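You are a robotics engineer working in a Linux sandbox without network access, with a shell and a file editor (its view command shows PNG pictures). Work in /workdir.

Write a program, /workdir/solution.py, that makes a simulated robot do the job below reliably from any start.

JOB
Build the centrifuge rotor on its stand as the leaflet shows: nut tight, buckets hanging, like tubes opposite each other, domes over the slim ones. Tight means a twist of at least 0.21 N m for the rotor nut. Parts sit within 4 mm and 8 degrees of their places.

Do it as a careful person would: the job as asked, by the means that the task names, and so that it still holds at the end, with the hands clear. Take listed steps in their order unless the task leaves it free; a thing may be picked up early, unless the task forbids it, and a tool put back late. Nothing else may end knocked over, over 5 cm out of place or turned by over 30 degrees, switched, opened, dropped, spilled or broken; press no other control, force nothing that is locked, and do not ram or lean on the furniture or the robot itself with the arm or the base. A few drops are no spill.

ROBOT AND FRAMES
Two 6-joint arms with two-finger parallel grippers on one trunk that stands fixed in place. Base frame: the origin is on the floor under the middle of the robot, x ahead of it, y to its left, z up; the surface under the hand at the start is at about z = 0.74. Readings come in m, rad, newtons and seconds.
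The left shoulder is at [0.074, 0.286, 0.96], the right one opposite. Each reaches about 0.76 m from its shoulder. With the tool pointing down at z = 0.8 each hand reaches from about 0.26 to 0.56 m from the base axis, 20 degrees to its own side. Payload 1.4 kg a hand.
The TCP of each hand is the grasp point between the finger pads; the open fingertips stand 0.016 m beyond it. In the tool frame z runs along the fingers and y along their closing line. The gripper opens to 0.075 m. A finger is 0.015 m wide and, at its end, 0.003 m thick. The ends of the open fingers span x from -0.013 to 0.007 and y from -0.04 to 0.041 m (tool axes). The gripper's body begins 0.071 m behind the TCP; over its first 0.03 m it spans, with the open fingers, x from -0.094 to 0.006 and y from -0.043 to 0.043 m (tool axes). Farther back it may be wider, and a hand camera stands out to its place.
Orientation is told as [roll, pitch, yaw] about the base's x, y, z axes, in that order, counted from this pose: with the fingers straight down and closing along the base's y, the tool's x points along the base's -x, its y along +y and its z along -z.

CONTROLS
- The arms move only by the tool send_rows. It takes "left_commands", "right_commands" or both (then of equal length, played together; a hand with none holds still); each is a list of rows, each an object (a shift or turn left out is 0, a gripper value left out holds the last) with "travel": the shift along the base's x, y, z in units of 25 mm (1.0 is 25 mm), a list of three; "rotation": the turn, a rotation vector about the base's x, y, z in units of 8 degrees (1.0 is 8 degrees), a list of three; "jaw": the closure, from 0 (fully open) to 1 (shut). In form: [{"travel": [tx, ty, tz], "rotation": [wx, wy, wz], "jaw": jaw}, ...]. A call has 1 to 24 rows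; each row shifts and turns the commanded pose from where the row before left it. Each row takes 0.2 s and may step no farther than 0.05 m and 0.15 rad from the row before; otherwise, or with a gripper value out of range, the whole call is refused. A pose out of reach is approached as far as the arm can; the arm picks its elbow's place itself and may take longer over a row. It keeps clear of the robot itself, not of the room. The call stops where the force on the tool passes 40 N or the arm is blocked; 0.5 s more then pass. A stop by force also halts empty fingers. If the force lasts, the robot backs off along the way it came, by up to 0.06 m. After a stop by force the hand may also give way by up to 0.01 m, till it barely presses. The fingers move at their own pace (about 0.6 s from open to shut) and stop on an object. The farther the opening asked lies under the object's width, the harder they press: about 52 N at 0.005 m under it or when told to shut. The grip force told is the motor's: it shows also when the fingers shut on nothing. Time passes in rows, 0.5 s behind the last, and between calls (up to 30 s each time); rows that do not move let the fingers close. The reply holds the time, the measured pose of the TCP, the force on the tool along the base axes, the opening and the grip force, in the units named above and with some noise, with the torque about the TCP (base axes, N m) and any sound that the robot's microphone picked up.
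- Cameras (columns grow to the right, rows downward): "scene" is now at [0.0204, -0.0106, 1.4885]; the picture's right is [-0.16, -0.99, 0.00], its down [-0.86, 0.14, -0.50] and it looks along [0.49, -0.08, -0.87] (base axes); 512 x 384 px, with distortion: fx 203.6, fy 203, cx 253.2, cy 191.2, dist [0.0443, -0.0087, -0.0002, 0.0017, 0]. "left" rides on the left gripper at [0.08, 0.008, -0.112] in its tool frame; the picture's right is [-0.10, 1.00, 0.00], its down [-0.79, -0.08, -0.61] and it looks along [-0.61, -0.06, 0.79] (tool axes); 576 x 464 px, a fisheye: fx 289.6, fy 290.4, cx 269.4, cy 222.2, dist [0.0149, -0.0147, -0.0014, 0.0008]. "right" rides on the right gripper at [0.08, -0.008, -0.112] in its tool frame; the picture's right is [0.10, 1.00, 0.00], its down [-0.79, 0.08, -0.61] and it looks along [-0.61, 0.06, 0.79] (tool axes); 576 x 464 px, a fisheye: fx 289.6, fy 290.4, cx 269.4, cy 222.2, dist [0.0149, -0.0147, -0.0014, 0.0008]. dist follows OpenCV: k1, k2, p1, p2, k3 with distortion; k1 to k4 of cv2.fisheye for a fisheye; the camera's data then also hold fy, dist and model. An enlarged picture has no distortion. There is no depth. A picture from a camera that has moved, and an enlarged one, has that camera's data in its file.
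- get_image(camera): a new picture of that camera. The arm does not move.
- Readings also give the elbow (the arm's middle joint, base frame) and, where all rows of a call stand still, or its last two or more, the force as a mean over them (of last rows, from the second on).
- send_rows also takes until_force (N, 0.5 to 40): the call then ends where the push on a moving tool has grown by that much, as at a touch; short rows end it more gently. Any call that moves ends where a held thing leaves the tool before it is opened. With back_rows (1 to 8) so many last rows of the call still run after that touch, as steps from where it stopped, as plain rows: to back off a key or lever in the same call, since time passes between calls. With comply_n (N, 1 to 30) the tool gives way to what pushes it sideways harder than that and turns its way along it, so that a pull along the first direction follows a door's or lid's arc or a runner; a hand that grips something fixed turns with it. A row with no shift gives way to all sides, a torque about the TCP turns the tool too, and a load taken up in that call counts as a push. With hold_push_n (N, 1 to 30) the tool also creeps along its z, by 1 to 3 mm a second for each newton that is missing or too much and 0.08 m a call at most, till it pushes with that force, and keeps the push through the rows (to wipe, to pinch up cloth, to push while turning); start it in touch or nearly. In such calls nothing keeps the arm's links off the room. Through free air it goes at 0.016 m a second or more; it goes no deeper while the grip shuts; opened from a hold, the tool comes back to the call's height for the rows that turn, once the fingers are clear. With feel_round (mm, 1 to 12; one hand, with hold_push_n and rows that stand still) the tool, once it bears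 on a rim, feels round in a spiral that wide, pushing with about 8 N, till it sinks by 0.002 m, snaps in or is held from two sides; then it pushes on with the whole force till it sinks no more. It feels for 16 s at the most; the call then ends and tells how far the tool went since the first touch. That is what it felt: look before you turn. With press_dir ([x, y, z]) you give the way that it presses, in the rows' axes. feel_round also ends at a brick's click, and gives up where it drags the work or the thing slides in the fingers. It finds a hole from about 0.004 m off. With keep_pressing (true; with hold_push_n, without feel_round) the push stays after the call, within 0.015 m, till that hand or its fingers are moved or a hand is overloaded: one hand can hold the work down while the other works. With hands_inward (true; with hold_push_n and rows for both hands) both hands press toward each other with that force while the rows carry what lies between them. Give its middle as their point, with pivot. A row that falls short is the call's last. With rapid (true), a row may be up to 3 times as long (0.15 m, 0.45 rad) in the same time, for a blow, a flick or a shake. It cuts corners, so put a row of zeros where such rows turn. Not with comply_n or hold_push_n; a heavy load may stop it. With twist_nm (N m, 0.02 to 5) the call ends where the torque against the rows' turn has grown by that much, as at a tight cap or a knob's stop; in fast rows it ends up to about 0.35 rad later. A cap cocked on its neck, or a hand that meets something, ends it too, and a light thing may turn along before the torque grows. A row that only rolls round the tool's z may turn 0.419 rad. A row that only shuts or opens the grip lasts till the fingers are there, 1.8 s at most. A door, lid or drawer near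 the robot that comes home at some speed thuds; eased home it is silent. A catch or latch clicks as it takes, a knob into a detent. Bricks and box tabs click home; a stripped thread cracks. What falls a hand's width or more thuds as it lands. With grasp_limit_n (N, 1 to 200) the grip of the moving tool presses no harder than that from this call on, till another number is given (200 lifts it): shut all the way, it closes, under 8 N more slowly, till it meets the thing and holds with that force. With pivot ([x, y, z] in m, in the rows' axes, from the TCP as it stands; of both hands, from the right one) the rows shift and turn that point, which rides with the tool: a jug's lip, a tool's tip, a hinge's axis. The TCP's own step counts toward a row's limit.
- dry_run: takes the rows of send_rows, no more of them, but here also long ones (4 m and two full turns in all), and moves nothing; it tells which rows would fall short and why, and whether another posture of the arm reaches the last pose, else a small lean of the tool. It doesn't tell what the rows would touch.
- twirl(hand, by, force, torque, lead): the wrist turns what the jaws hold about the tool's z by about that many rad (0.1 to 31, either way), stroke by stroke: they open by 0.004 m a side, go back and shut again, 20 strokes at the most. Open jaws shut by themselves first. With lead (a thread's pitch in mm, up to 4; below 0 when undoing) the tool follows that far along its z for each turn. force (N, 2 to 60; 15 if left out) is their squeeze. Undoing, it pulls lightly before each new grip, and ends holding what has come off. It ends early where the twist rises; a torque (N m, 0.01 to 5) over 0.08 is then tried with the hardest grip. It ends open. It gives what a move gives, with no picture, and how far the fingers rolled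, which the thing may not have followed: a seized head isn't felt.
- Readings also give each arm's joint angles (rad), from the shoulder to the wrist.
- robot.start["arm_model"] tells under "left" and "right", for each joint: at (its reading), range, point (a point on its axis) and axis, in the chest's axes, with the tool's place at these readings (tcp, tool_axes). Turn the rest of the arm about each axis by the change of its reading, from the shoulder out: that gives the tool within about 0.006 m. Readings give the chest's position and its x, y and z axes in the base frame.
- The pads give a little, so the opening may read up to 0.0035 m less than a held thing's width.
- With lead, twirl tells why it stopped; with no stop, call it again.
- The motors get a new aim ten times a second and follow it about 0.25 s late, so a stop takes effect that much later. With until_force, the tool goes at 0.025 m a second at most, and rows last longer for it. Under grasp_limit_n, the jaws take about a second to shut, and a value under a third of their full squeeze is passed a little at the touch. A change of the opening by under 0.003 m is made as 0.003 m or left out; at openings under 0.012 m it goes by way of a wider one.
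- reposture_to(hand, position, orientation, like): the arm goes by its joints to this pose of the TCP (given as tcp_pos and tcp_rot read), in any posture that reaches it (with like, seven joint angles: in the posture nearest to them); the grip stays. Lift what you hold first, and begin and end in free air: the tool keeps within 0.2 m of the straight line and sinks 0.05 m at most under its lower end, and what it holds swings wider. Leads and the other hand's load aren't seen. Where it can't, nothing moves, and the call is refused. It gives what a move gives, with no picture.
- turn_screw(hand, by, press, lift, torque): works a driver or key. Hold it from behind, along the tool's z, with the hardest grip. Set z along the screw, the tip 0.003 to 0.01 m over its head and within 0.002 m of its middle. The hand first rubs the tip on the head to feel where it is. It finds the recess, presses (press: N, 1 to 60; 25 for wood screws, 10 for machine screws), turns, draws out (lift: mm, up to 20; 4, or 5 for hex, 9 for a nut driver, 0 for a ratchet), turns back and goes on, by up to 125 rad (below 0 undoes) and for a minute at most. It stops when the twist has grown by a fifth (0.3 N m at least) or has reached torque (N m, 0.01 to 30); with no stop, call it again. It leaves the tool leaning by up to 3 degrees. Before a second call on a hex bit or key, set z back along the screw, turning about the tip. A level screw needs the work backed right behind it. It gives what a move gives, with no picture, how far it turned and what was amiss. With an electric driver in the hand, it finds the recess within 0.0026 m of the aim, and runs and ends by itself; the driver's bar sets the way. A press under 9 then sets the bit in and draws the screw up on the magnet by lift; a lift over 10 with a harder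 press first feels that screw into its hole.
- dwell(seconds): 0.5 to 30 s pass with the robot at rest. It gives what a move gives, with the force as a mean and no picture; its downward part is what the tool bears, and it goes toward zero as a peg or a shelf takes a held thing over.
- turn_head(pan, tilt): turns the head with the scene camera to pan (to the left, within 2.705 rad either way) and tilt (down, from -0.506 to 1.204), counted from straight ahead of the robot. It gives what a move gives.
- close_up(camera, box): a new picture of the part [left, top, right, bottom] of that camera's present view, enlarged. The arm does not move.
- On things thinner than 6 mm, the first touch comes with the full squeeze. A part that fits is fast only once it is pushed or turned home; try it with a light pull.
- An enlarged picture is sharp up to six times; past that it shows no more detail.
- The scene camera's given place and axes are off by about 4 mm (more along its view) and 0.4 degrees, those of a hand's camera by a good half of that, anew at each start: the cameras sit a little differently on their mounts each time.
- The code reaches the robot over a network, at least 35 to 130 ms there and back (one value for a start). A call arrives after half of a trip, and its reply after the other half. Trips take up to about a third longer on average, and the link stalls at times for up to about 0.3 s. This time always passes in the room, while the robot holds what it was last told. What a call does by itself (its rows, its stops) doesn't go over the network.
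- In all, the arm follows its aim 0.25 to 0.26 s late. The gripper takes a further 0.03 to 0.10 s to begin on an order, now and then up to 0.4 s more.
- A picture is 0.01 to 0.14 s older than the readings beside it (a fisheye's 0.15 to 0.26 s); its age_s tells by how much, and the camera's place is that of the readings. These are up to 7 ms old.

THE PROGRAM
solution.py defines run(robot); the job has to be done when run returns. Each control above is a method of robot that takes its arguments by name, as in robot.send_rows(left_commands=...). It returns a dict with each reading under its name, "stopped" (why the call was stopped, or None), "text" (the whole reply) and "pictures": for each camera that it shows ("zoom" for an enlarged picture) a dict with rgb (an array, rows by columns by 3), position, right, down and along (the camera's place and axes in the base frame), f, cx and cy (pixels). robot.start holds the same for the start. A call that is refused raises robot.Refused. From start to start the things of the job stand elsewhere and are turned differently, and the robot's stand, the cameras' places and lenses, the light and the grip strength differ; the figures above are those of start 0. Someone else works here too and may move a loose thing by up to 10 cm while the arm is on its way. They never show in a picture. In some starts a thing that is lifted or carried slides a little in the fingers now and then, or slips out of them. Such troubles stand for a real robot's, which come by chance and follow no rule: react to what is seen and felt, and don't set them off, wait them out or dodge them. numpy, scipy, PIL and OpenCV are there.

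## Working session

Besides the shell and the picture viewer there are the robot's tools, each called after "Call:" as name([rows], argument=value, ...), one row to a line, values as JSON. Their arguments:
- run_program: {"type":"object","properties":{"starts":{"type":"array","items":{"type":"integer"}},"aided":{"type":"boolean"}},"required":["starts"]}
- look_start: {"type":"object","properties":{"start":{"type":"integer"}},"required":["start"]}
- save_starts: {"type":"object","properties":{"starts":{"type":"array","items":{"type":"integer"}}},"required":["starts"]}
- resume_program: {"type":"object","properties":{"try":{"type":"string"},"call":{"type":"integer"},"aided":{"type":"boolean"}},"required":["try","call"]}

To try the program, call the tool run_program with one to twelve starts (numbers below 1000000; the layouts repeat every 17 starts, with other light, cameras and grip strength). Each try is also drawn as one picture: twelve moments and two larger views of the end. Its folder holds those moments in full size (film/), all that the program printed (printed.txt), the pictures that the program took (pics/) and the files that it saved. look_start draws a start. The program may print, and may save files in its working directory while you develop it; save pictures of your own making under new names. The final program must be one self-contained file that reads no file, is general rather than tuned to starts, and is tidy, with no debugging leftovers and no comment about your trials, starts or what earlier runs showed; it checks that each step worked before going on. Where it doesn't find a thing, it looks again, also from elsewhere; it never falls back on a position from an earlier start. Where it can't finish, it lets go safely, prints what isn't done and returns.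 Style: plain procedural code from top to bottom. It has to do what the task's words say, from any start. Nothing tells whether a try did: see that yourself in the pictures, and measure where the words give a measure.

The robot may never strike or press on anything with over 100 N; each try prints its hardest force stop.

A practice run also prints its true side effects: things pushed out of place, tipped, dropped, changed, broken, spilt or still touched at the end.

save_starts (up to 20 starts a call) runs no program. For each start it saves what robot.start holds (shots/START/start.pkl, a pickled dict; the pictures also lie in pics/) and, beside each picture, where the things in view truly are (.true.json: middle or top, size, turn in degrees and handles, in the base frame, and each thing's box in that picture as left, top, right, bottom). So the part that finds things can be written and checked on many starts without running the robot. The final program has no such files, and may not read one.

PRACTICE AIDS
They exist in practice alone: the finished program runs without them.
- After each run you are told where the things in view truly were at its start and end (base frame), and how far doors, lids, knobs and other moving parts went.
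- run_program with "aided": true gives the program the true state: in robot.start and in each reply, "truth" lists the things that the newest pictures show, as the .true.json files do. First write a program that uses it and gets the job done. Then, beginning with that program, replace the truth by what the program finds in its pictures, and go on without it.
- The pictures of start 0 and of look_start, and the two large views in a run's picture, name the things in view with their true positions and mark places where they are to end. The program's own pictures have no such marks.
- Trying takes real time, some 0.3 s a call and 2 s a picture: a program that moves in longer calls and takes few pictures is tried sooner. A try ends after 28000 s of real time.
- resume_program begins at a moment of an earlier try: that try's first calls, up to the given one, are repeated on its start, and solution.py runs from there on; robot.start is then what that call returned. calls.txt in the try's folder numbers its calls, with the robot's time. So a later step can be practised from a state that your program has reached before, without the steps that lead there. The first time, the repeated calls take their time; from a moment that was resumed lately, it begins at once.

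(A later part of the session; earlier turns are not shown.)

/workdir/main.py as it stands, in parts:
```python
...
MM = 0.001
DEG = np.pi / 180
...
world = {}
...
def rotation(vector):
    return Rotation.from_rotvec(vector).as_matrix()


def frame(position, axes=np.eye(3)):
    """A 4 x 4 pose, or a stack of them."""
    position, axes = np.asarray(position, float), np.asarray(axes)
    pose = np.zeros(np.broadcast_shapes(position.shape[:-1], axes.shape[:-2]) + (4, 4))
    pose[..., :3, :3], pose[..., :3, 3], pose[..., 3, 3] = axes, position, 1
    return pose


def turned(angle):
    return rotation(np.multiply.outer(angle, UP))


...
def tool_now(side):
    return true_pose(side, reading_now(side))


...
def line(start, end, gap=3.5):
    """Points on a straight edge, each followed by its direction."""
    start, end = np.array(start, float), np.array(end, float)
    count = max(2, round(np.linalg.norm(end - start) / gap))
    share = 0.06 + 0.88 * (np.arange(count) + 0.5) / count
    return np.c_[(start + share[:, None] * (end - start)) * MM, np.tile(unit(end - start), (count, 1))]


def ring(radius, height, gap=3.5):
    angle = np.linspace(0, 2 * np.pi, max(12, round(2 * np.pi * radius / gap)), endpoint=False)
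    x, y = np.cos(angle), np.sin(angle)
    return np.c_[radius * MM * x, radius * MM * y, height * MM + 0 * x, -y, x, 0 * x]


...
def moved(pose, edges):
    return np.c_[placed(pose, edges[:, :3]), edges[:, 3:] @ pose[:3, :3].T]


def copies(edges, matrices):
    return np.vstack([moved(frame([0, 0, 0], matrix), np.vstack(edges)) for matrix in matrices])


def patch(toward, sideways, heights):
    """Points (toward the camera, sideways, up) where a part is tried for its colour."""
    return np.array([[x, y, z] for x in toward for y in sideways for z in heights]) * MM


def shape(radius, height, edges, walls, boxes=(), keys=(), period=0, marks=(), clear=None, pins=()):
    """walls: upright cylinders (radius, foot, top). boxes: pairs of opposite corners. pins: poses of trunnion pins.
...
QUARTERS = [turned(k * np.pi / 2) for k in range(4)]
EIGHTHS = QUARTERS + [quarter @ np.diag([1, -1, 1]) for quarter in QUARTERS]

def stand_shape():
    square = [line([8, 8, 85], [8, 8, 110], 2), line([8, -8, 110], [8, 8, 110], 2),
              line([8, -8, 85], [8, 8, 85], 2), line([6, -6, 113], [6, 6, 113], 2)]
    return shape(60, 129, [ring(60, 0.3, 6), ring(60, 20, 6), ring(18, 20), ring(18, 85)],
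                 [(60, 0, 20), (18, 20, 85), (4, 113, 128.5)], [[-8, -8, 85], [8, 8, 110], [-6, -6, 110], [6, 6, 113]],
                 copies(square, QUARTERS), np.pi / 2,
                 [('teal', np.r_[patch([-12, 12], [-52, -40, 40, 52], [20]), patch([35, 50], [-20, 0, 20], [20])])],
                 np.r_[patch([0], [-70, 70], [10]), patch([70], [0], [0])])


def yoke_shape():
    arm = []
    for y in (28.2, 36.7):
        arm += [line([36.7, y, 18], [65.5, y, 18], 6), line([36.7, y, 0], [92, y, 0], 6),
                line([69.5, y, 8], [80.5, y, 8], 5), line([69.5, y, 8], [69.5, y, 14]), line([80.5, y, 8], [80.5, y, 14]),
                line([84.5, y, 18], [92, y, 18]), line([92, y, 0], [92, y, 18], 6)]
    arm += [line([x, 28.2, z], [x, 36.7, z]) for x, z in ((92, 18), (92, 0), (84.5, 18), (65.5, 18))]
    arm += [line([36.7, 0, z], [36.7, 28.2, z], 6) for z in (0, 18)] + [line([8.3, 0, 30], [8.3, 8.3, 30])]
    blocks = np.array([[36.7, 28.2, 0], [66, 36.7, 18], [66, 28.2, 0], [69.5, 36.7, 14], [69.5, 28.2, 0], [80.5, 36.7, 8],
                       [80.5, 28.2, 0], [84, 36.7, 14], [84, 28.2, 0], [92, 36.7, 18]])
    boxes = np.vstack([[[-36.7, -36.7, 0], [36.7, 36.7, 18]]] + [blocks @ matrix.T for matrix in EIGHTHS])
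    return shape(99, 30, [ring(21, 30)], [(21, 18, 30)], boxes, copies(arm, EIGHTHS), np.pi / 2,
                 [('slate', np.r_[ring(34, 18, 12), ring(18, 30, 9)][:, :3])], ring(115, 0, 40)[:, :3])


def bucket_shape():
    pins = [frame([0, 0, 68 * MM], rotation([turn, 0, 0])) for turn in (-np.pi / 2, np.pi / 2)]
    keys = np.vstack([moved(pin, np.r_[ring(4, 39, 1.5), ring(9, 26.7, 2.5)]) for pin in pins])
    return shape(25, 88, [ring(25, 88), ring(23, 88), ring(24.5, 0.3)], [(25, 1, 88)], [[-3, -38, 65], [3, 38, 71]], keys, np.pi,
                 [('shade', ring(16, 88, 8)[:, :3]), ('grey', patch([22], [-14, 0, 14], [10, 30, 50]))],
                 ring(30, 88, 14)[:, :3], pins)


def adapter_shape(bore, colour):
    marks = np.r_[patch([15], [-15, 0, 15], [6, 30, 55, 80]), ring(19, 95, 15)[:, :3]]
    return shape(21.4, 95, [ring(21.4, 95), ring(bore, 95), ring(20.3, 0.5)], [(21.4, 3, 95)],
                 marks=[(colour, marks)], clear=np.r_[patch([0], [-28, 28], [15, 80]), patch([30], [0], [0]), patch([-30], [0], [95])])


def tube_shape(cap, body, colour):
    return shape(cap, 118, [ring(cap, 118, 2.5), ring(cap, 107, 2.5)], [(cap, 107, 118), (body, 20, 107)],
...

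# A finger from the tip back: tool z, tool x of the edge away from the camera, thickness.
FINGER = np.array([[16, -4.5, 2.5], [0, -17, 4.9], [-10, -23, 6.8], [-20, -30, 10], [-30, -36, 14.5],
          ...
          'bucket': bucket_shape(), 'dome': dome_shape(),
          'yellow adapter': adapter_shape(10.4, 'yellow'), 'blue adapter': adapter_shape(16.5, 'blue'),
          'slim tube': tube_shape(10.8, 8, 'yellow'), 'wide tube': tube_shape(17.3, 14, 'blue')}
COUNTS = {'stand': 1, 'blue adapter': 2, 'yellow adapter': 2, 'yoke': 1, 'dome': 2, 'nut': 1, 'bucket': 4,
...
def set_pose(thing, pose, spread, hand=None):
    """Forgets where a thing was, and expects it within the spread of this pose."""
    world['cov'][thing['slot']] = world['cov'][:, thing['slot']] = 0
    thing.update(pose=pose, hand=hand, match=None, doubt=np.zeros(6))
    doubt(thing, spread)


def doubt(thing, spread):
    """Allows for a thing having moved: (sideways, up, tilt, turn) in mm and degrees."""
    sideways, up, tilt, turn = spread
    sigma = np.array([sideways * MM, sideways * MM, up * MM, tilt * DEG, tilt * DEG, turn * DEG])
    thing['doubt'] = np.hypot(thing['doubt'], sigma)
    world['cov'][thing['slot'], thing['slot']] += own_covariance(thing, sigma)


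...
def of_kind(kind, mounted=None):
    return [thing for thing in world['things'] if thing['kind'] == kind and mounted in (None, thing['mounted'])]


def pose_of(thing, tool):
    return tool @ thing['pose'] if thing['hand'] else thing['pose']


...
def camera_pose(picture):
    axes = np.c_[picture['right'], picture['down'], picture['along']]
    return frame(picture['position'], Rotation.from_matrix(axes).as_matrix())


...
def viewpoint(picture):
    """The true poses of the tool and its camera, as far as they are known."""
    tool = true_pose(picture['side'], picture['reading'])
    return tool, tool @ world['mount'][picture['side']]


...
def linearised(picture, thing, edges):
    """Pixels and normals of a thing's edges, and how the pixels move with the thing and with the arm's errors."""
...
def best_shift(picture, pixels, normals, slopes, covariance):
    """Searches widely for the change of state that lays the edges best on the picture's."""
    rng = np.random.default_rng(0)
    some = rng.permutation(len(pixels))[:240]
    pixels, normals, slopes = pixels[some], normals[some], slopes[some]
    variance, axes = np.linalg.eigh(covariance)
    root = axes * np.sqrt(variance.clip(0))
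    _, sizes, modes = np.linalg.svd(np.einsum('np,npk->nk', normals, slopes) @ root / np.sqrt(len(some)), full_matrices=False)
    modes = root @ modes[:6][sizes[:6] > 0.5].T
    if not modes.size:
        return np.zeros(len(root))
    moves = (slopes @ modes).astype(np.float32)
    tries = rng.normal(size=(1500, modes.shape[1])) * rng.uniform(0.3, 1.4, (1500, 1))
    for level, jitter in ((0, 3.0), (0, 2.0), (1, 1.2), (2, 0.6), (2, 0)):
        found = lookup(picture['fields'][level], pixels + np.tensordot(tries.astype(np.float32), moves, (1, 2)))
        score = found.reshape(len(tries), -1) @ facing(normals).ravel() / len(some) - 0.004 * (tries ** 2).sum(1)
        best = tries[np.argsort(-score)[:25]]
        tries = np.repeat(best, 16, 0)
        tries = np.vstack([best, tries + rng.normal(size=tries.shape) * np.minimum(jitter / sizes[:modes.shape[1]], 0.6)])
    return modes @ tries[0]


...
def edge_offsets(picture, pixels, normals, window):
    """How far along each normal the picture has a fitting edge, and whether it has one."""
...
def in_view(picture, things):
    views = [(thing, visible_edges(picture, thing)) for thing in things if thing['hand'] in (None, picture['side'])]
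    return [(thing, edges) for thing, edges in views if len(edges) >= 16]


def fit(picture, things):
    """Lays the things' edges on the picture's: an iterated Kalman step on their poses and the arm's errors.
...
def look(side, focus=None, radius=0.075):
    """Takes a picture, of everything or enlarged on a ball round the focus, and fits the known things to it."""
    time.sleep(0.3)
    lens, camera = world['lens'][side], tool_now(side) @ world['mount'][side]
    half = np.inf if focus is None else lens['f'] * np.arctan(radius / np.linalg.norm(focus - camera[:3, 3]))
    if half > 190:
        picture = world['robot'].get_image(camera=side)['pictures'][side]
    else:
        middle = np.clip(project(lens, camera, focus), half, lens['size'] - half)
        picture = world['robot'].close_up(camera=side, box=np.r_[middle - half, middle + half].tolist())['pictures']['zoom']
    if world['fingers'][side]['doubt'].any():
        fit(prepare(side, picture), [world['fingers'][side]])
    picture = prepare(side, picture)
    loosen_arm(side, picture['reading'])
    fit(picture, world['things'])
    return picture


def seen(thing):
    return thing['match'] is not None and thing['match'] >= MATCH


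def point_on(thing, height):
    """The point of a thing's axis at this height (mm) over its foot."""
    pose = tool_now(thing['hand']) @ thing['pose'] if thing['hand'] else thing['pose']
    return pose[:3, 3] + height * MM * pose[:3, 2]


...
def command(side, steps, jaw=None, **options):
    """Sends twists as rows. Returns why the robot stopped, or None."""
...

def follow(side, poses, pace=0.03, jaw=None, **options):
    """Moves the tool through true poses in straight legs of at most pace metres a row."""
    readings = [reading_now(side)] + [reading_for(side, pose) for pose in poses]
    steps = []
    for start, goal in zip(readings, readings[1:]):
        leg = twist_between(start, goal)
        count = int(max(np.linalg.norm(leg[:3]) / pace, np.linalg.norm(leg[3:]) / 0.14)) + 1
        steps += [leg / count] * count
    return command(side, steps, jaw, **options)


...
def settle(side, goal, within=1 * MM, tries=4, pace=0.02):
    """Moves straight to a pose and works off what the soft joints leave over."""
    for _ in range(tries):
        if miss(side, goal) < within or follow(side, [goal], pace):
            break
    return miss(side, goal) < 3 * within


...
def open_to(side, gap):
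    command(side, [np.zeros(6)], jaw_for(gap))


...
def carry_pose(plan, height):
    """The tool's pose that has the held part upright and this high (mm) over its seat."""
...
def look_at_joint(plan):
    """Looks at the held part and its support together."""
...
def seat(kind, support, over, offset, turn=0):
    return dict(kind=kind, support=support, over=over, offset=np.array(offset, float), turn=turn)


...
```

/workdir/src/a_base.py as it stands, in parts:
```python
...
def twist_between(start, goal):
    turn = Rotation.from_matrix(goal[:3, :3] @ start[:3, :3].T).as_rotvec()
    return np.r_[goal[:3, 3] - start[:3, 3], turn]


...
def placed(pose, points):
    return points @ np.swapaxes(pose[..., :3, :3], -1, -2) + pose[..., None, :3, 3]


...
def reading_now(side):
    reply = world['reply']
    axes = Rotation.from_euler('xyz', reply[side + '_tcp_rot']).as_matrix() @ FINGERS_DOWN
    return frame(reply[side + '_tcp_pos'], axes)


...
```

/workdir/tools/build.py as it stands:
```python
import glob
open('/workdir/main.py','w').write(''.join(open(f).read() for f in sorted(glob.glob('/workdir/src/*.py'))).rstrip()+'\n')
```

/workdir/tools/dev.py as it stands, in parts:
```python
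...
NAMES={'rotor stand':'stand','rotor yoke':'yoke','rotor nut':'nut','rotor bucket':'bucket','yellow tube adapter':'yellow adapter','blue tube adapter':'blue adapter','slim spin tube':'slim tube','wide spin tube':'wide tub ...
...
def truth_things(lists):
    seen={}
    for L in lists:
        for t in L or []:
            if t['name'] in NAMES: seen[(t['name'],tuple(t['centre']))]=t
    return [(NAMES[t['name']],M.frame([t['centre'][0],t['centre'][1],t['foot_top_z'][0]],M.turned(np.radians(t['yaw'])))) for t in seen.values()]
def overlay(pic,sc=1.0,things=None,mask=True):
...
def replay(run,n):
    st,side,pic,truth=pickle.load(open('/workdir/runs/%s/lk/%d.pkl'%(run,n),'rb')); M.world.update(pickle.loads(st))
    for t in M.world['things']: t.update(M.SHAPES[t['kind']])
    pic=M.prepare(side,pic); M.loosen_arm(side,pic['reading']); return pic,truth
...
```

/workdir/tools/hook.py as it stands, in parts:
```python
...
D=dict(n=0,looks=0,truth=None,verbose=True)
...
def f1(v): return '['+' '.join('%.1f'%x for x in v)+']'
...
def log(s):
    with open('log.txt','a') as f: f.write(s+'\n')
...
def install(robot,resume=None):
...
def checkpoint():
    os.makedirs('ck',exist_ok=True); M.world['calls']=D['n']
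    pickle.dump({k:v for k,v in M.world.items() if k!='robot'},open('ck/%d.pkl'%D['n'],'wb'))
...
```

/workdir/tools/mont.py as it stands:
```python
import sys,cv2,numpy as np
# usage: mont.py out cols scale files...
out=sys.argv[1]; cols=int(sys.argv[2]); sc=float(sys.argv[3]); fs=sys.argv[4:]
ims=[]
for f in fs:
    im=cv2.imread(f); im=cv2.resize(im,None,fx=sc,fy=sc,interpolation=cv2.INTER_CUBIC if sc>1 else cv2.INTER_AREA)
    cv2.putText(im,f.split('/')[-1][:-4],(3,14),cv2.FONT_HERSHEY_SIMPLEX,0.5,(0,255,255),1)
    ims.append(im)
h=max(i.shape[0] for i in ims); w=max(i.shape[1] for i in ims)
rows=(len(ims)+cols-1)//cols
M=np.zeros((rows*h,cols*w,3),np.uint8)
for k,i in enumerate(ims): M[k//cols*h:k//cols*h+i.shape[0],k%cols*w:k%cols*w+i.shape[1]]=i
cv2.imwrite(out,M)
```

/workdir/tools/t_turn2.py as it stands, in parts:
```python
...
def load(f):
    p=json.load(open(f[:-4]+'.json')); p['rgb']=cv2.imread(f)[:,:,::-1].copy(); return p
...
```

```bash
cd /workdir && cut -c1-170 runs/014_start0/log.txt;  python tools/mont.py view/a.png 3 0.8 $(ls runs/014_start0/ov/*.jpg | tail -9 | sed -n '2,4p;7,9p')
```

```text
== take right nut score1.37 tilt24 take-45 put80
  c49 t60 l n18 d[-234.4 476.1 99.9] r[9.7 22.1 49.8] -> [259.7 448.5 1025.5] F[-2.0 -1.4 -1.6] T[0.02 -0.03 0.00] w75.0  
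  c50 t63 r n10 d[27.1 86.9 -187.2] r[-4.1 -15.7 -47.3] -> [294.0 -370.9 835.7] F[0.0 0.5 0.6] T[-0.01 0.02 0.05] w45.9  
L51 r f289 corr[-1.0 -1.5 -0.3 0.2 0.2 -0.0] bl3:88 bl4:89 ye5:92 ye6:90 do8:82 nu9:91 wi10:73 wi11:79 sl12:64
  c52 t64 r n3 d[-3.3 -0.1 -48.1] r[-0.7 -0.1 -0.2] -> [288.4 -370.2 785.0] F[0.8 -0.1 1.0] T[0.07 0.04 0.03] w45.9  
L53 r f534 corr[-1.0 -0.4 1.0 0.0 -0.1 -0.0] bl4:96 ye6:78 do8:84 nu9:98
  c54 t66 r n2 d[2.1 -1.2 -22.3] r[0.3 0.0 0.2] -> [290.8 -371.4 763.1] F[0.2 0.4 1.5] T[0.00 0.02 0.02] w45.9  
L55 r f497 corr[-0.3 -0.0 1.0 0.0 -0.1 -0.0] bl4:96 ye6:83 do8:82 nu9:97
  c56 t67 r n1 d[-1.4 -0.6 -2.5] r[0.3 0.3 0.3] -> [290.2 -371.1 760.3] F[-1.2 0.2 0.8] T[0.00 -0.04 0.03] w45.9  
  c57 t69 r n1 d[0.0 0.0 0.0] r[0.0 0.0 0.0] -> [289.7 -371.3 759.8] F[0.3 0.6 -0.7] T[-0.01 -0.04 0.01] w30.3  
== take -> True
  c58 t70 r n3 d[0.4 0.6 76.0] r[0.0 -0.0 0.0] -> [286.9 -371.2 831.7] F[-0.5 0.3 -2.0] T[-0.02 -0.02 0.03] w30.3  
  c59 t75 r n24 d[180.1 330.2 73.8] r[-1.2 0.3 118.3] -> [480.5 -50.8 912.9] F[-3.4 -2.5 -1.8] T[0.01 -0.02 -0.04] w30.3  
  c60 t76 r n2 d[9.5 16.9 3.4] r[-0.1 0.0 6.3] -> [492.1 -33.0 917.7] F[-3.7 -2.0 -1.8] T[0.02 -0.06 -0.02] w30.3  
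  c61 t77 r n1 d[-2.5 1.8 -14.6] r[-0.0 -0.2 0.7] -> [488.8 -32.1 898.5] F[4.3 2.2 0.5] T[-0.01 0.07 0.00] w30.3  
  c62 t78 r n1 d[0.9 1.0 4.7] r[0.5 -0.8 0.1] -> [489.2 -31.5 902.6] F[0.7 0.4 -0.8] T[-0.01 -0.02 -0.05] w30.3  
L63 r f523 corr[3.2 3.7 -4.5 -0.3 0.3 -0.2] st2:60 nu9:96 yo14:90 bu15:57 bu18:69
     held nut at [489.8 -24.8 887.9] lean[0.2 0.2] yaw124.3 inhand[-3.0 4.0 2.2 23.8 -0.2] ([0.488, -0.021, 0.887], 94.0, 0)
   TRUTH ([0.485, -0.025, 0.804], -75.0, 0, [0.74, 0.869]) ([0.488, -0.021, 0.887], 94.0, 0, [0.877, 0.897])
  c64 t79 r n1 d[-1.9 -3.0 -0.6] r[0.1 -0.2 0.2] -> [491.2 -30.4 897.8] F[-2.8 -2.2 -0.5] T[0.03 -0.02 -0.05] w30.3  
  c65 t80 r n1 d[-0.0 -1.6 -0.4] r[0.1 0.1 -0.4] -> [491.2 -32.5 899.2] F[-4.1 -1.8 -1.2] T[0.01 -0.05 0.00] w30.3  
L66 r f522 corr[-0.7 1.7 1.5 -0.1 -0.1 0.1] st2:85 nu9:98 yo14:45 bu15:28 bu16:78 bu18:40
     held nut at [487.5 -28.0 889.4] lean[-0.2 -0.2] yaw124.8 inhand[-3.0 4.0 2.2 23.8 -0.2] None
   TRUTH ([0.485, -0.025, 0.804], -75.0, 0, [0.74, 0.869])
  c67 t81 r n1 d[-0.1 0.5 -6.1] r[-0.3 0.1 -0.3] -> [490.9 -31.0 897.5] F[0.5 0.4 0.2] T[0.00 0.01 0.05] w30.3  
  c68 t82 r n1 d[-0.2 -0.9 -4.1] r[-0.3 0.3 0.0] -> [490.4 -32.6 890.6] F[-4.2 -2.2 -1.4] T[-0.03 -0.03 -0.01] w30.3  
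L69 r f518 corr[-1.3 2.4 0.8 -0.2 -0.0 0.1] st2:69 nu9:96 yo14:90 bu15:55 bu18:71
     held nut at [486.8 -27.6 880.9] lean[0.0 0.0] yaw124.5 inhand[-3.0 4.0 2.2 23.8 -0.2] ([0.485, -0.023, 0.88], 94.0, 0)
   TRUTH ([0.485, -0.025, 0.804], -75.0, 0, [0.74, 0.869]) ([0.485, -0.023, 0.88], 94.0, 0, [0.871, 0.89])
L70 r f517 corr[-0.9 1.8 0.5 -0.2 0.0 0.1] st2:62 nu9:98 yo14:89 bu15:56 bu18:70
     held nut at [486.8 -27.5 881.0] lean[0.0 0.1] yaw124.5 inhand[-3.0 4.0 2.2 23.8 -0.2] ([0.485, -0.023, 0.88], 94.0, 0)
   TRUTH ([0.485, -0.025, 0.804], -75.0, 0, [0.74, 0.869]) ([0.485, -0.023, 0.88], 94.0, 0, [0.871, 0.89])
  c71 t84 r n1 d[-0.0 0.5 -2.7] r[-0.1 0.0 -0.1] -> [489.7 -30.3 891.0] F[2.0 1.6 0.3] T[-0.02 0.01 0.06] w30.3  
L72 r f1025 corr[-0.0 0.7 -0.1 -0.2 0.1 -0.0] nu9:100 yo14:92 bu15:44 bu18:62
     held nut at [486.7 -26.3 880.9] lean[-0.0 0.1] yaw124.6 inhand[-3.0 4.0 2.1 23.8 -0.2] ([0.485, -0.023, 0.88], 94.0, 0)
   TRUTH ([0.485, -0.025, 0.804], -75.0, 0, [0.74, 0.869]) ([0.485, -0.023, 0.88], 94.0, 0, [0.87, 0.889])
  c73 t86 r n2 d[0.3 -0.7 -5.7] r[-0.1 0.1 -0.2] -> [491.4 -30.5 889.1] F[0.4 0.9 2.5] T[0.00 0.02 0.01] w30.3  
L74 r f1024 corr[-0.7 1.3 0.8 -0.2 0.1 -0.0] nu9:98 yo14:91 bu18:65
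     held nut at [487.9 -26.1 879.4] lean[-0.2 -0.0] yaw124.5 inhand[-3.0 4.0 2.1 23.8 -0.2] ([0.486, -0.022, 0.878], 94.0, 0)
   TRUTH ([0.485, -0.025, 0.804], -75.0, 0, [0.74, 0.869]) ([0.486, -0.022, 0.878], 94.0, 0, [0.869, 0.888])
  c75 t87 r n2 d[-1.0 -0.9 -7.2] r[-0.2 0.2 -0.1] -> [491.7 -30.9 889.3] F[2.4 0.9 5.6] T[-0.05 0.06 0.03] w30.3  
L76 r f1024 corr[-1.0 1.7 0.4 -0.3 0.1 0.1] nu9:100 yo14:92 bu15:48 bu18:50
     held nut at [488.4 -26.2 879.9] lean[-0.5 -0.3] yaw124.2 inhand[-3.0 4.0 2.1 23.7 -0.2] ([0.486, -0.022, 0.878], 94.0, 1)
   TRUTH ([0.485, -0.025, 0.804], -75.0, 0, [0.74, 0.869]) ([0.486, -0.022, 0.878], 94.0, 1, [0.869, 0.888])
```

View /workdir/view/a.png

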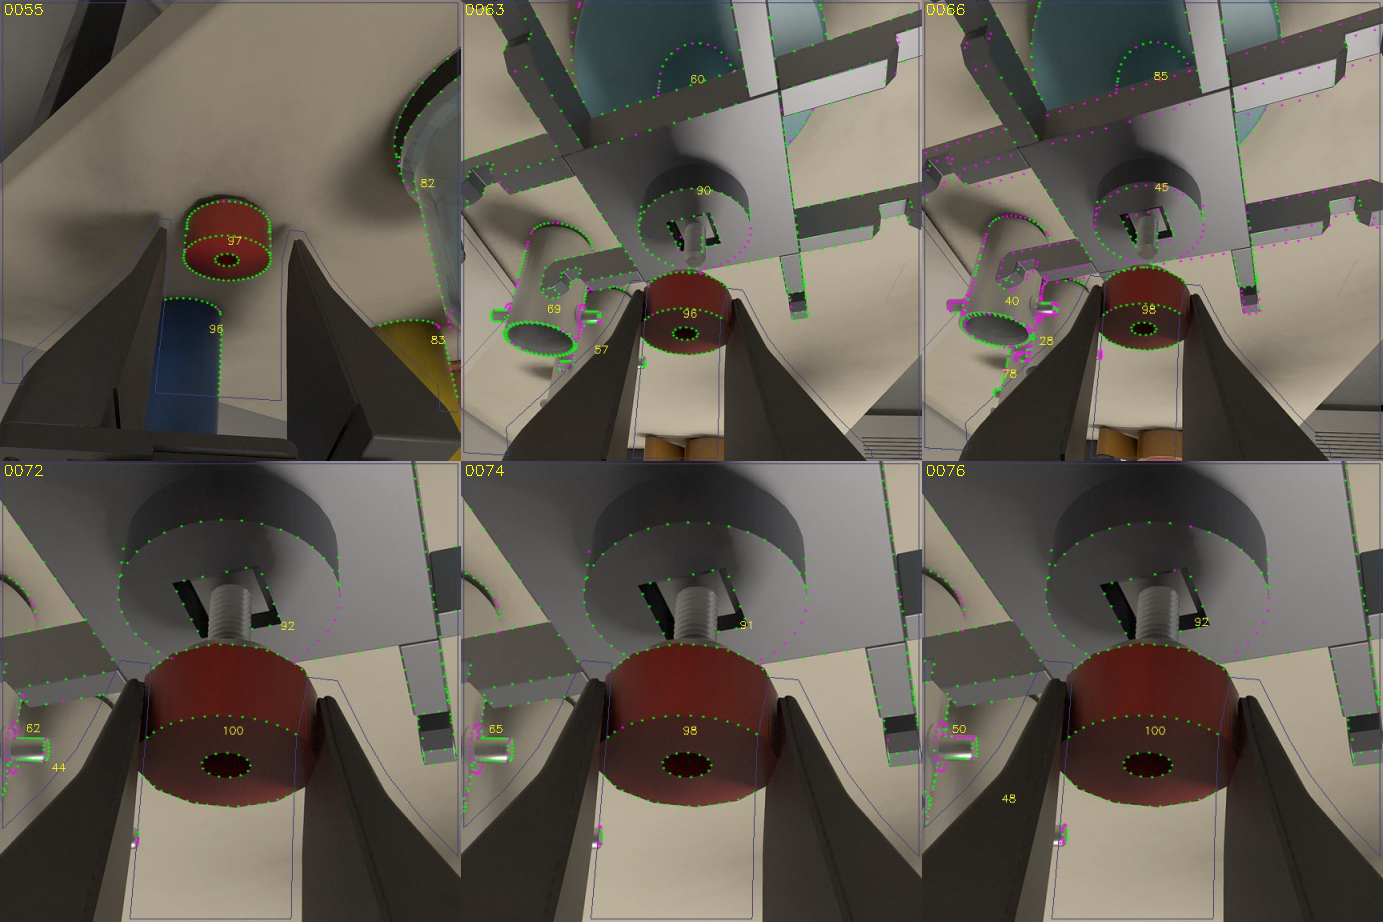

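```bash
cd /workdir/tools && python - <<'E'
from dev import *
import glob
rows=[]
for n in sorted(int(f.split('/')[-1][:-4]) for f in glob.glob('../runs/011_start0/lk/*.pkl')):
    st,side,pic,truth=pickle.load(open('../runs/011_start0/lk/%d.pkl'%n,'rb')); M.world.update(pickle.loads(st))
    R=M.camera_pose(pic)@np.linalg.inv(M.world['mount'][side]); d=M.twist_between(M.reading_now(side),R)*np.r_[[1e3]*3,[57.3]*3]
    rows.append(np.r_[n,d,M.world['reply'][side+'_contact_force']])
rows=np.array(rows); print(rows[20:40]); print('rms',np.sqrt((rows[:,1:7]**2).mean(0)))
for k in range(3): print(np.corrcoef(rows[:,1+k],rows[:,7+k])[0,1])
E
```

```text
[[ 54.     0.25  -0.07   0.51  -0.07   0.03   0.01  -0.1    0.     1.3 ]
 [ 65.     0.08  -0.3    0.22  -0.04  -0.02  -0.03  -0.1   -1.1   -0.4 ]
 [ 68.     0.43  -0.25   0.11   0.    -0.01   0.1   -1.8    1.2   -2.3 ]
 [ 71.     0.32  -0.59   0.42  -0.04   0.02   0.    -0.9    0.    -1.  ]
 [ 73.     0.16  -0.42   0.21  -0.    -0.01   0.03   0.5   -0.7   -0.2 ]
 [ 79.    -0.22  -0.85  -0.58   0.02   0.1   -0.05  -2.4    0.5    0.7 ]
 [ 82.     0.15  -0.2    0.08   0.01   0.05   0.06   0.1   -0.9   -0.9 ]
 [ 84.     0.53   0.24   0.37  -0.03   0.     0.14  -1.     1.1    0.8 ]
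 [ 86.    -0.11  -1.05   0.65  -0.04  -0.03   0.02  -1.6    0.8    1.  ]
 [ 88.    -0.1    0.51  -0.81  -0.02   0.02   0.09   3.3   -0.3    0.2 ]
 [ 99.     0.31  -0.11   0.18   0.    -0.04   0.04   0.4   -0.3   -1.5 ]
 [102.     0.4   -0.23   0.47  -0.08  -0.02  -0.01  -1.2    0.6   -1.1 ]
 [104.     0.11  -0.42   0.14  -0.04   0.09  -0.03   2.6   -1.3   -1.2 ]
 [111.    -0.33  -0.65   0.57  -0.04  -0.04   0.    -2.1    2.3    0.2 ]
 [114.    -0.59  -1.33   0.54  -0.02   0.02  -0.09  -2.7    2.9   -0.2 ]
 [116.     0.73   1.99   0.53  -0.14  -0.07   0.28  -5.7    0.9   -1.7 ]
 [118.    -0.13  -0.34   0.09  -0.05   0.07   0.03  -3.     0.5    0.6 ]
 [120.     0.1   -0.1    0.32  -0.05   0.05   0.05   0.3   -0.6    0.9 ]
 [128.     0.14  -0.78   0.62  -0.03  -0.08   0.01  -0.2    0.9   -1.1 ]
 [131.    -0.09  -1.12   0.52  -0.07  -0.05   0.05  -1.     0.1   -0.9 ]]
rms [0.42 0.72 0.56 0.08 0.09 0.07]
-0.07071616542257735
-0.11288066472360496
-0.1499930226360378
```

```bash
cd /workdir/tools && cat > t_cal.py <<'E'
from dev import *
import glob,sys,collections
def feats(t,e):
    """per edge point: list of (name, local direction)"""
    out=[]
    for p in e:
        x,y,z=p[:3]*1e3; d=p[3:]; r=np.hypot(x,y); rad=np.array([x,y,0])/max(r,1e-9); k=t['kind']
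        iswall=abs(d[2])>.99 and any(abs(r-w[0]*1e3)<.01 for w in t['walls'])
        isring=abs(d[2])<.01 and abs(d@rad)<1e-6 and (abs(np.hypot(*t['edges'][:,:2].T)*1e3-r)<.001).any()
        if iswall: out.append([((k,'wall r%.1f'%r),rad)])
        elif isring: out.append([((k,'ring r%.1f z%.1f dr'%(r,z)),rad),((k,'ring r%.1f z%.1f dz'%(r,z)),M.UP)])
        elif k in('yoke','stand'): out.append([((k,'%s %.1f'%('xxz'[a],abs(p[a]*1e3))),np.eye(3)[a]*(np.sign(p[a]) if a<2 else 1)) for a in range(3) if abs(d[a])<.01])
        else: out.append([])
    return out
idx={}; N=200; H=np.zeros((N,N)); g=np.zeros(N); cnt=collections.Counter()
for run in sys.argv[1:]:
  for n in sorted(int(f.split('/')[-1][:-4]) for f in glob.glob('../runs/%s/lk/*.pkl'%run)):
    pic,truth=replay(run,n)
    if not truth or len(M.world['things'])<4: continue
    M.fit(pic,M.world['things']); tool,cam=M.viewpoint(pic); rows=[]
    for t,e in M.in_view(pic,M.world['things']):
        if t['kind']=='fingers' or not M.seen(t): continue
        t2=dict(t,pose=M.pose_of(t,tool),hand=None); c=M.placed(t2['pose'],np.array([[0,0,t['height']/2]]))[0]
        q=[q for q in truth if NAMES.get(q['name'])==t['kind'] and np.linalg.norm(q['centre']-c)<.012]
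        u,nr,own,_=M.linearised(pic,t2,e); A=np.einsum('np,npk->nk',nr,own); pm=np.linalg.norm(A[:,:3],axis=1)*1e-3; sc=max(1,.35*np.median(pm))
        o,f=M.edge_offsets(pic,u,nr,2*sc); w=f/(1+(1.5*o/sc)**2)/(.4**2+(.1*pm)**2)/(1+len(e)/60)
        rows.append((t,t2['pose'],q[0] if q else None,e,A,o,w,c))
    if sum(r[2] is not None for r in rows)<2: continue
    m=6+6*len(rows); Hh=np.zeros((N+m,N+m)); gg=np.zeros(N+m)
    for i,(t,P,q,e,A,o,w,c) in enumerate(rows):
        Jm=np.zeros((len(e),N+m)); s=N+6+6*i; Jm[:,s:s+6]=A
        pts=M.placed(P,e[:,:3]); Jm[:,N:N+3]=-A[:,:3]; Jm[:,N+3:N+6]=-np.cross(pts-cam[:3,3],A[:,:3])
        for j,fs in enumerate(feats(t,e)):
            for name,d in fs:
                k=idx.setdefault(name,len(idx)); Jm[j,k]=A[j,:3]@P[:3,:3]@d*1e-3; cnt[name]+=w[j]>0
        Hh+=Jm.T*w@Jm; gg+=Jm.T@(w*o)
        ontable=not t['hand'] and (not t['mounted'] or t['kind']=='stand'); tube=t['kind'].endswith('tube')
        B=np.zeros((5,N+m)); h=t['height']/2; B[:3,s:s+3]=np.eye(3); B[0,s+4]=h; B[1,s+3]=-h; B[3,s+4]=1; B[4,s+3]=-1
        tgt=np.r_[(q['centre'][:2]-c[:2]) if q else [0,0],((.744 if tube else .74) if ontable else .825 if t['kind']=='yoke' and t['mounted'] else q['foot_top_z'][0] if q else P[2,3])-P[2,3],-P[:2,2]]
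        sg=np.r_[[4e-4 if q else .02]*2,1e-4 if ontable or (t['kind']=='yoke' and t['mounted']) else 5e-4 if q else .02,[np.radians(.1 if ontable and not tube else 1)]*2]
        Hh+=B.T/sg**2@B; gg+=B.T@(tgt/sg**2); Hh[s+5,s+5]+=100
    Hh[N:,N:]+=np.eye(m)*1; K=np.linalg.solve(Hh[N:,N:],np.c_[Hh[N:,:N],gg[N:]])
    H+=Hh[:N,:N]-Hh[:N,N:]@K[:,:N]; g+=gg[:N]-Hh[:N,N:]@K[:,N]
C=np.linalg.inv(H+np.eye(N)/1.0**2); x=C@g; last=None
for name in sorted(idx):
    if name[0]!=last: print('\n'+name[0],end=': '); last=name[0]
    print('%s %+.2f(%.2f)'%(name[1],x[idx[name]],C[idx[name],idx[name]]**.5),end='; ')
E
time python t_cal.py 011_start0 011_start3 014_start0 010_start8
```

```text
blue adapter: ring r16.5 z95.0 dr -0.13(0.01); ring r16.5 z95.0 dz -0.22(0.06); ring r20.3 z0.5 dr -0.09(0.07); ring r20.3 z0.5 dz +0.23(0.11); ring r21.4 z95.0 dr -0.19(0.02); ring r21.4 z95.0 dz -0.30(0.06); wall r21.4 -0.25(0.01); 
bucket: ring r23.0 z88.0 dr -0.01(0.01); ring r23.0 z88.0 dz -0.18(0.02); ring r24.5 z0.3 dr -0.15(0.03); ring r24.5 z0.3 dz +0.44(0.05); ring r25.0 z88.0 dr -0.14(0.01); ring r25.0 z88.0 dz -0.22(0.02); wall r25.0 -0.10(0.01); 
dome: ring r22.0 z60.0 dr -0.08(0.03); ring r22.0 z60.0 dz +0.19(0.07); ring r25.5 z55.5 dr -0.04(0.03); ring r25.5 z55.5 dz +0.27(0.08); ring r28.5 z0.3 dr +0.17(0.03); ring r28.5 z0.3 dz +0.97(0.09); ring r28.5 z8.0 dr +0.06(0.03); ring r28.5 z8.0 dz +0.36(0.08); wall r25.5 +0.04(0.02); wall r28.5 +0.11(0.04); 
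nut: ring r15.5 z18.5 dr -0.02(0.03); ring r15.5 z18.5 dz +0.40(0.18); ring r15.5 z4.5 dr -0.10(0.05); ring r15.5 z4.5 dz +0.20(0.20); ring r4.2 z18.5 dr +0.01(0.03); ring r4.2 z18.5 dz +0.42(0.18); wall r15.5 -0.20(0.05); 
slim tube: ring r10.8 z107.0 dr -0.13(0.03); ring r10.8 z107.0 dz -0.38(0.10); ring r10.8 z118.0 dr -0.15(0.03); ring r10.8 z118.0 dz -0.79(0.09); wall r10.8 -0.06(0.03); wall r8.0 -0.13(0.02); 
stand: ring r18.0 z20.0 dr -0.12(0.04); ring r18.0 z20.0 dz -0.31(0.09); ring r18.0 z85.0 dr -0.23(0.04); ring r18.0 z85.0 dz -0.34(0.09); ring r60.0 z0.3 dr -0.50(0.04); ring r60.0 z0.3 dz -0.06(0.09); ring r60.0 z20.0 dr -0.51(0.02); ring r60.0 z20.0 dz -0.85(0.07); wall r18.0 -0.10(0.02); wall r4.0 -0.03(0.02); wall r60.0 -0.44(0.03); x 6.0 +0.06(0.10); x 8.0 -0.07(0.05); z 110.0 -0.46(0.09); z 113.0 -0.27(0.12); z 85.0 -0.24(0.10); 
wide tube: ring r17.3 z107.0 dr -0.27(0.02); ring r17.3 z107.0 dz -0.38(0.06); ring r17.3 z118.0 dr -0.32(0.02); ring r17.3 z118.0 dz -0.82(0.06); wall r14.0 -0.16(0.01); wall r17.3 -0.20(0.02); 
yellow adapter: ring r10.4 z95.0 dr -0.17(0.01); ring r10.4 z95.0 dz -0.30(0.06); ring r20.3 z0.5 dr -0.04(0.09); ring r20.3 z0.5 dz -0.16(0.13); ring r21.4 z95.0 dr -0.11(0.01); ring r21.4 z95.0 dz -0.27(0.06); wall r21.4 -0.14(0.01); 
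yoke: ring r21.0 z30.0 dr -0.08(0.01); ring r21.0 z30.0 dz -0.26(0.05); wall r21.0 -0.12(0.02); x 28.2 -0.08(0.01); x 36.7 -0.05(0.01); x 65.5 +0.33(0.04); x 69.5 -0.18(0.03); x 8.3 +0.01(0.01); x 80.5 -0.17(0.03); x 84.5 -0.51(0.05); x 92.0 -0.35(0.03); z 0.0 -0.07(0.06); z 18.0 -0.33(0.05); z 30.0 -0.25(0.05); z 8.0 -0.22(0.06); 
real	0m38.876s
user	1m16.058s
sys	0m0.513s
```

```bash
cd /workdir && python - <<'E'
p='src/b_shapes.py'; s=open(p).read()
a=s.index('def stand_shape'); b=s.index('# A finger from the tip back')
s=s[:a]+'''def stand_shape():
    square = [line([8, 8, 85], [8, 8, 109.5], 2), line([8, -8, 109.5], [8, 8, 109.5], 2),
              line([8, -8, 84.8], [8, 8, 84.8], 2), line([6, -6, 112.7], [6, 6, 112.7], 2)]
    return shape(59.5, 129, [ring(59.5, 0.3, 6), ring(59.5, 19.2, 6), ring(17.9, 19.5), ring(17.8, 84.7)],
                 [(59.5, 0, 19.2), (17.9, 19.5, 84.7), (4, 113, 128.5)],
                 [[-8, -8, 85], [8, 8, 109.5], [-6, -6, 109.5], [6, 6, 112.7]], copies(square, QUARTERS), np.pi / 2,
                 [('teal', np.r_[patch([-12, 12], [-52, -40, 40, 52], [20]), patch([35, 50], [-20, 0, 20], [20])])],
                 np.r_[patch([0], [-70, 70], [10]), patch([70], [0], [0])])


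def yoke_shape():
    inner, outer, top = 28.1, 36.65, 17.7
    arm = []
    for y in (inner, outer):
        arm += [line([outer, y, top], [65.8, y, top], 6), line([outer, y, 0], [91.7, y, 0], 6),
                line([69.3, y, 7.8], [80.3, y, 7.8], 5), line([69.3, y, 7.8], [69.3, y, 14]), line([80.3, y, 7.8], [80.3, y, 14]),
                line([84, y, top], [91.7, y, top]), line([91.7, y, 0], [91.7, y, top], 6)]
    arm += [line([x, inner, z], [x, outer, z]) for x, z in ((91.7, top), (91.7, 0), (84, top), (65.8, top))]
    arm += [line([outer, 0, z], [outer, inner, z], 6) for z in (0, top)] + [line([8.3, 0, 29.8], [8.3, 8.3, 29.8])]
    blocks = np.array([[[start, inner, 0], [end, outer, z]] for start, end, z in
                       ((outer, 66, top), (66, 69.3, 14), (69.3, 80.3, 7.8), (80.3, 84, 14), (84, 91.7, top))])
    boxes = np.vstack([[[[-outer, -outer, 0], [outer, outer, top]]]] + [blocks @ matrix.T for matrix in EIGHTHS])
    return shape(99, 30, [ring(20.9, 29.8)], [(20.9, top, 29.8)], boxes, copies(arm, EIGHTHS), np.pi / 2,
                 [('slate', np.r_[ring(34, 18, 12), ring(18, 30, 9)][:, :3])], ring(115, 0, 40)[:, :3])


def bucket_shape():
    pins = [frame([0, 0, 68 * MM], rotation([turn, 0, 0])) for turn in (-np.pi / 2, np.pi / 2)]
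    keys = np.vstack([moved(pin, np.r_[ring(4, 39, 1.5), ring(9, 26.7, 2.5)]) for pin in pins])
    return shape(24.9, 87.8, [ring(24.9, 87.8), ring(23, 87.8), ring(24.4, 0.7)], [(24.9, 1, 87.8)],
                 [[-3, -38, 65], [3, 38, 71]], keys, np.pi,
                 [('shade', ring(16, 88, 8)[:, :3]), ('grey', patch([22], [-14, 0, 14], [10, 30, 50]))],
                 ring(30, 88, 14)[:, :3], pins)


def adapter_shape(bore, colour):
    marks = np.r_[patch([15], [-15, 0, 15], [6, 30, 55, 80]), ring(19, 95, 15)[:, :3]]
    return shape(21.2, 94.7, [ring(21.25, 94.7), ring(bore, 94.7), ring(20.2, 0.5)], [(21.2, 3, 94.7)], marks=[(colour, marks)],
                 clear=np.r_[patch([0], [-28, 28], [15, 80]), patch([30], [0], [0]), patch([-30], [0], [95])])


def tube_shape(cap, body, colour):
    return shape(cap, 117.3, [ring(cap, 117.3, 2.5), ring(cap, 106.6, 2.5)], [(cap, 106.6, 117.3), (body, 20, 106.6)],
                 marks=[(colour, np.r_[ring(0.6 * cap, 117), ring(0.6 * cap, 111)][:, :3]),
                        ('orange', patch([22], [-25, -12, 0, 12, 25], [30, 50]))],
                 clear=np.r_[patch([0], [-cap - 6, cap + 6], [113]), patch([body], [0], [85, 95]), patch([-cap - 8], [0], [120])])


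def nut_shape():
    return shape(15.4, 18.9, [ring(15.45, 18.9, 2), ring(15.4, 4.7, 2), ring(4.2, 18.9, 2)], [(15.35, 4.7, 18.9)],
                 marks=[('red', ring(11, 17)[:, :3])], clear=ring(25, 11, 12)[:, :3])


def dome_shape():
    return shape(28.6, 60.2, [ring(28.6, 1.2), ring(28.6, 8.3), ring(25.5, 55.8), ring(21.9, 60.2)], [(28.6, 1, 8.3), (25.5, 8.3, 56)],
                 marks=[('smoke', np.r_[ring(18, 58, 9)[:, :3], patch([18], [-14, 0, 14], [20, 35])])],
                 clear=np.r_[patch([0], [-33, 33], [20, 50]), patch([36], [0], [0]), patch([-34], [0], [58])])


'''+s[b:]
s=s.replace("adapter_shape(10.4,","adapter_shape(10.25,").replace("adapter_shape(16.5,","adapter_shape(16.4,").replace("tube_shape(10.8, 8,","tube_shape(10.7, 7.9,").replace("tube_shape(17.3, 14,","tube_shape(17.05, 13.85,")
open(p,'w').write(s)

p='src/c_vision.py'; s=open(p).read()
s=s.replace("        picture = world['robot'].get_image(camera=side)['pictures'][side]\n","        world['reply'] = world['robot'].get_image(camera=side)\n")
s=s.replace("        picture = world['robot'].close_up(camera=side, box=np.r_[middle - half, middle + half].tolist())['pictures']['zoom']\n","        world['reply'] = world['robot'].close_up(camera=side, box=np.r_[middle - half, middle + half].tolist())\n    picture = world['reply']['pictures'][side if half > 190 else 'zoom']\n")
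open(p,'w').write(s)
p='src/d_motion.py'; s=open(p).read()
s=s.replace("    return command(side, steps, jaw, **options)","    return command(side, steps + [np.zeros(6)] * rest, jaw, **options)")
s=s.replace("def follow(side, poses, pace=0.03, jaw=None, **options):\n    \"\"\"Moves the tool through true poses in straight legs of at most pace metres a row.\"\"\"","def follow(side, poses, pace=0.03, jaw=None, rest=3, **options):\n    \"\"\"Moves the tool through true poses in straight legs of at most pace metres a row, and lets it come to rest.\"\"\"")
open(p,'w').write(s)
E
python tools/build.py
cat > solution.py <<'E'
import sys; sys.path.insert(0,'/workdir/tools')
from hook import *
from main import *
def tn():
    q=[t for t in D['truth'] if t['name'] in('rotor nut','rotor stand')]
    log('   TRUTH '+' '.join(str((t['centre'],t['yaw'],t['tilt'],t['foot_top_z'])) for t in q)+' yoke est '+f1(point_on(of_kind('yoke')[0],30)*1e3))
def run(robot):
    install(robot,'/workdir/runs/014_start0/ck/76.pkl')
    yoke,=of_kind('yoke'); nut,=of_kind('nut'); side='right'; plan=world['plan']
    plan['seat']=seat('nut',yoke,30,[0,0,0])
    for t in world['things'][2:]: doubt(t,(1,.5,.2,0))
    for h in (22,19,17):
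        settle(side,carry_pose(plan,h),tries=2); look_at_joint(plan); tn()
    for h in (15,12,10):
        follow(side,[carry_pose(plan,h)],0.002); M.look(side,point_on(nut,5),0.05); tn()
    checkpoint()
    for k in range(3):
        T=tool_now(side); c=point_on(nut,9)
        follow(side,[frame(c,turned(-a))@frame(-c)@T for a in np.linspace(0,35*DEG,7)[1:]]); doubt(nut,(.5,.5,1,0)); M.look(side,point_on(nut,5),0.05); tn()
    open_to(side,0.04); set_pose(nut,tool_now(side)@nut['pose'],(2,2,2,0)); M.look(side,point_on(nut,5),0.05); tn()
    checkpoint()
E
```

```text
(no output)
```

Call:
resume_program(try="runs/014_start0", call=76, aided=true)

```text
start 0: the program crashed; ended at 91 s after 3 calls; force stops 0; side effects: ro nut is still touched; picture: runs/015_start0/film.png
truly, at the start (base frame, m): rotor stand middle [0.485, -0.025, 0.804], turned -75.0 degrees; rotor yoke middle [0.391, 0.235, 0.755], turned -115.0 degrees; rotor bucket middle [0.66, 0.364, 0.784], turned -120.0 degrees; blue tube adapter middle [0.452, -0.164, 0.787], turned -77.0 degrees; wide spin tube middle [0.57, -0.194, 0.803], turned -90.0 degrees; rotor bucket middle [0.628, 0.271, 0.784], turned -71.0 degrees; yellow tube adapter middle [0.457, -0.355, 0.787], turned -83.0 degrees; slim spin tube middle [0.57, -0.252, 0.803], turned -90.0 degrees; aerosol dome middle [0.344, -0.126, 0.77], turned -54.0 degrees; rotor bucket middle [0.575, 0.184, 0.784], turned -85.0 degrees; blue tube adapter middle [0.359, -0.448, 0.787], turned -124.0 degrees; wide spin tube middle [0.569, -0.31, 0.803], turned -90.0 degrees; rotor bucket middle [0.598, 0.105, 0.784], turned -92.0 degrees; yellow tube adapter middle [0.424, -0.282, 0.787], turned -92.0 degrees; slim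 spin tube middle [0.569, -0.368, 0.803], turned -90.0 degrees; aerosol dome middle [0.308, -0.282, 0.77], turned -98.0 degrees
truly, at the end (base frame, m): rotor stand middle [0.485, -0.025, 0.804], turned -75.0 degrees; rotor yoke middle [0.486, -0.026, 0.84], turned -165.0 degrees; rotor bucket middle [0.66, 0.364, 0.784], turned -120.0 degrees; blue tube adapter middle [0.452, -0.164, 0.787], turned -77.0 degrees; wide spin tube middle [0.57, -0.194, 0.803], turned -90.0 degrees; rotor bucket middle [0.628, 0.271, 0.784], turned -71.0 degrees; yellow tube adapter middle [0.457, -0.355, 0.787], turned -83.0 degrees; slim spin tube middle [0.57, -0.252, 0.803], turned -90.0 degrees; aerosol dome middle [0.344, -0.126, 0.77], turned -54.0 degrees; rotor bucket middle [0.575, 0.184, 0.784], turned -85.0 degrees; blue tube adapter middle [0.359, -0.448, 0.787], turned -124.0 degrees; wide spin tube middle [0.569, -0.31, 0.803], turned -90.0 degrees; rotor bucket middle [0.598, 0.105, 0.784], turned -92.0 degrees; yellow tube adapter middle [0.424, -0.282, 0.787], turned -92.0 degrees; slim spin tube middle [0.569, -0.368, 0.803], turned -90.0 degrees; aerosol dome middle [0.308, -0.282, 0.77], turned -98.0 degrees
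Traceback (most recent call last):
  File "solution.py", line 13, in run
    settle(side,carry_pose(plan,h),tries=2); look_at_joint(plan); tn()
                                             ~~~~~~~~~~~~~^^^^^^
  File "/workdir/main.py", line 1042, in look_at_joint
    look(side, (top + mouth) / 2, max(np.linalg.norm(top - mouth) / 2 + 0.025, 0.075, 1.15 * thing['radius']))
    ~~~~^^^^^^^^^^^^^^^^^^^^^^^^^^^^^^^^^^^^^^^^^^^^^^^^^^^^^^^^^^^^^^^^^^^^^^^^^^^^^^^^^^^^^^^^^^^^^^^^^^^^^^
  File "/workdir/tools/hook.py", line 38, in spied
    t0=time.time(); T0=M.tool_now(side); pic=look(side,*a,**k); pickle.dump((st,side,{k:v for k,v in pic.items() if k not in('smooth','gx','gy','free','fields','side','reading')},D['truth']),open('lk/%d.pkl'%D['n'],'wb'))
                                             ~~~~^^^^^^^^^^^^^
  File "/workdir/main.py", line 713, in look
    picture = prepare(side, picture)
  File "/workdir/main.py", line 401, in prepare
    picture.update(gx=gx, gy=gy, free=free_of_gripper(side, picture))
                                      ~~~~~~~~~~~~~~~^^^^^^^^^^^^^^^
  File "/workdir/main.py", line 384, in free_of_gripper
    half = opening(side) / MM / 2
           ~~~~~~~^^^^^^
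  File "/workdir/main.py", line 150, in opening
    return world['reply'][side + '_grip_width']
           ~~~~~~~~~~~~~~^^^^^^^^^^^^^^^^^^^^^^
KeyError: 'right_grip_width'
```

```bash
cd /workdir && cut -c1-170 runs/015_start0/log.txt;  python tools/mont.py view/a.png 3 0.8 $(ls runs/015_start0/ov/*.jpg | tail -6)
```

```text
  c77 t89 r n4 d[-1.2 -1.1 7.0] r[-0.5 0.6 0.3] -> [490.4 -29.8 890.0] F[-1.6 0.1 -0.2] T[0.01 0.00 0.02] w30.3  
  c78 t90 r n4 d[-0.1 -1.8 6.9] r[-0.1 0.0 0.2] -> [487.3 -33.2 890.7] F[-1.8 -0.8 -0.2] T[0.02 0.02 -0.01] w30.3  ls: cannot access 'runs/015_start0/ov/*.jpg': No such file or directory
Traceback (most recent call last):
  File "/workdir/tools/mont.py", line 9, in <module>
    h=max(i.shape[0] for i in ims); w=max(i.shape[1] for i in ims)
ValueError: max() iterable argument is empty
```

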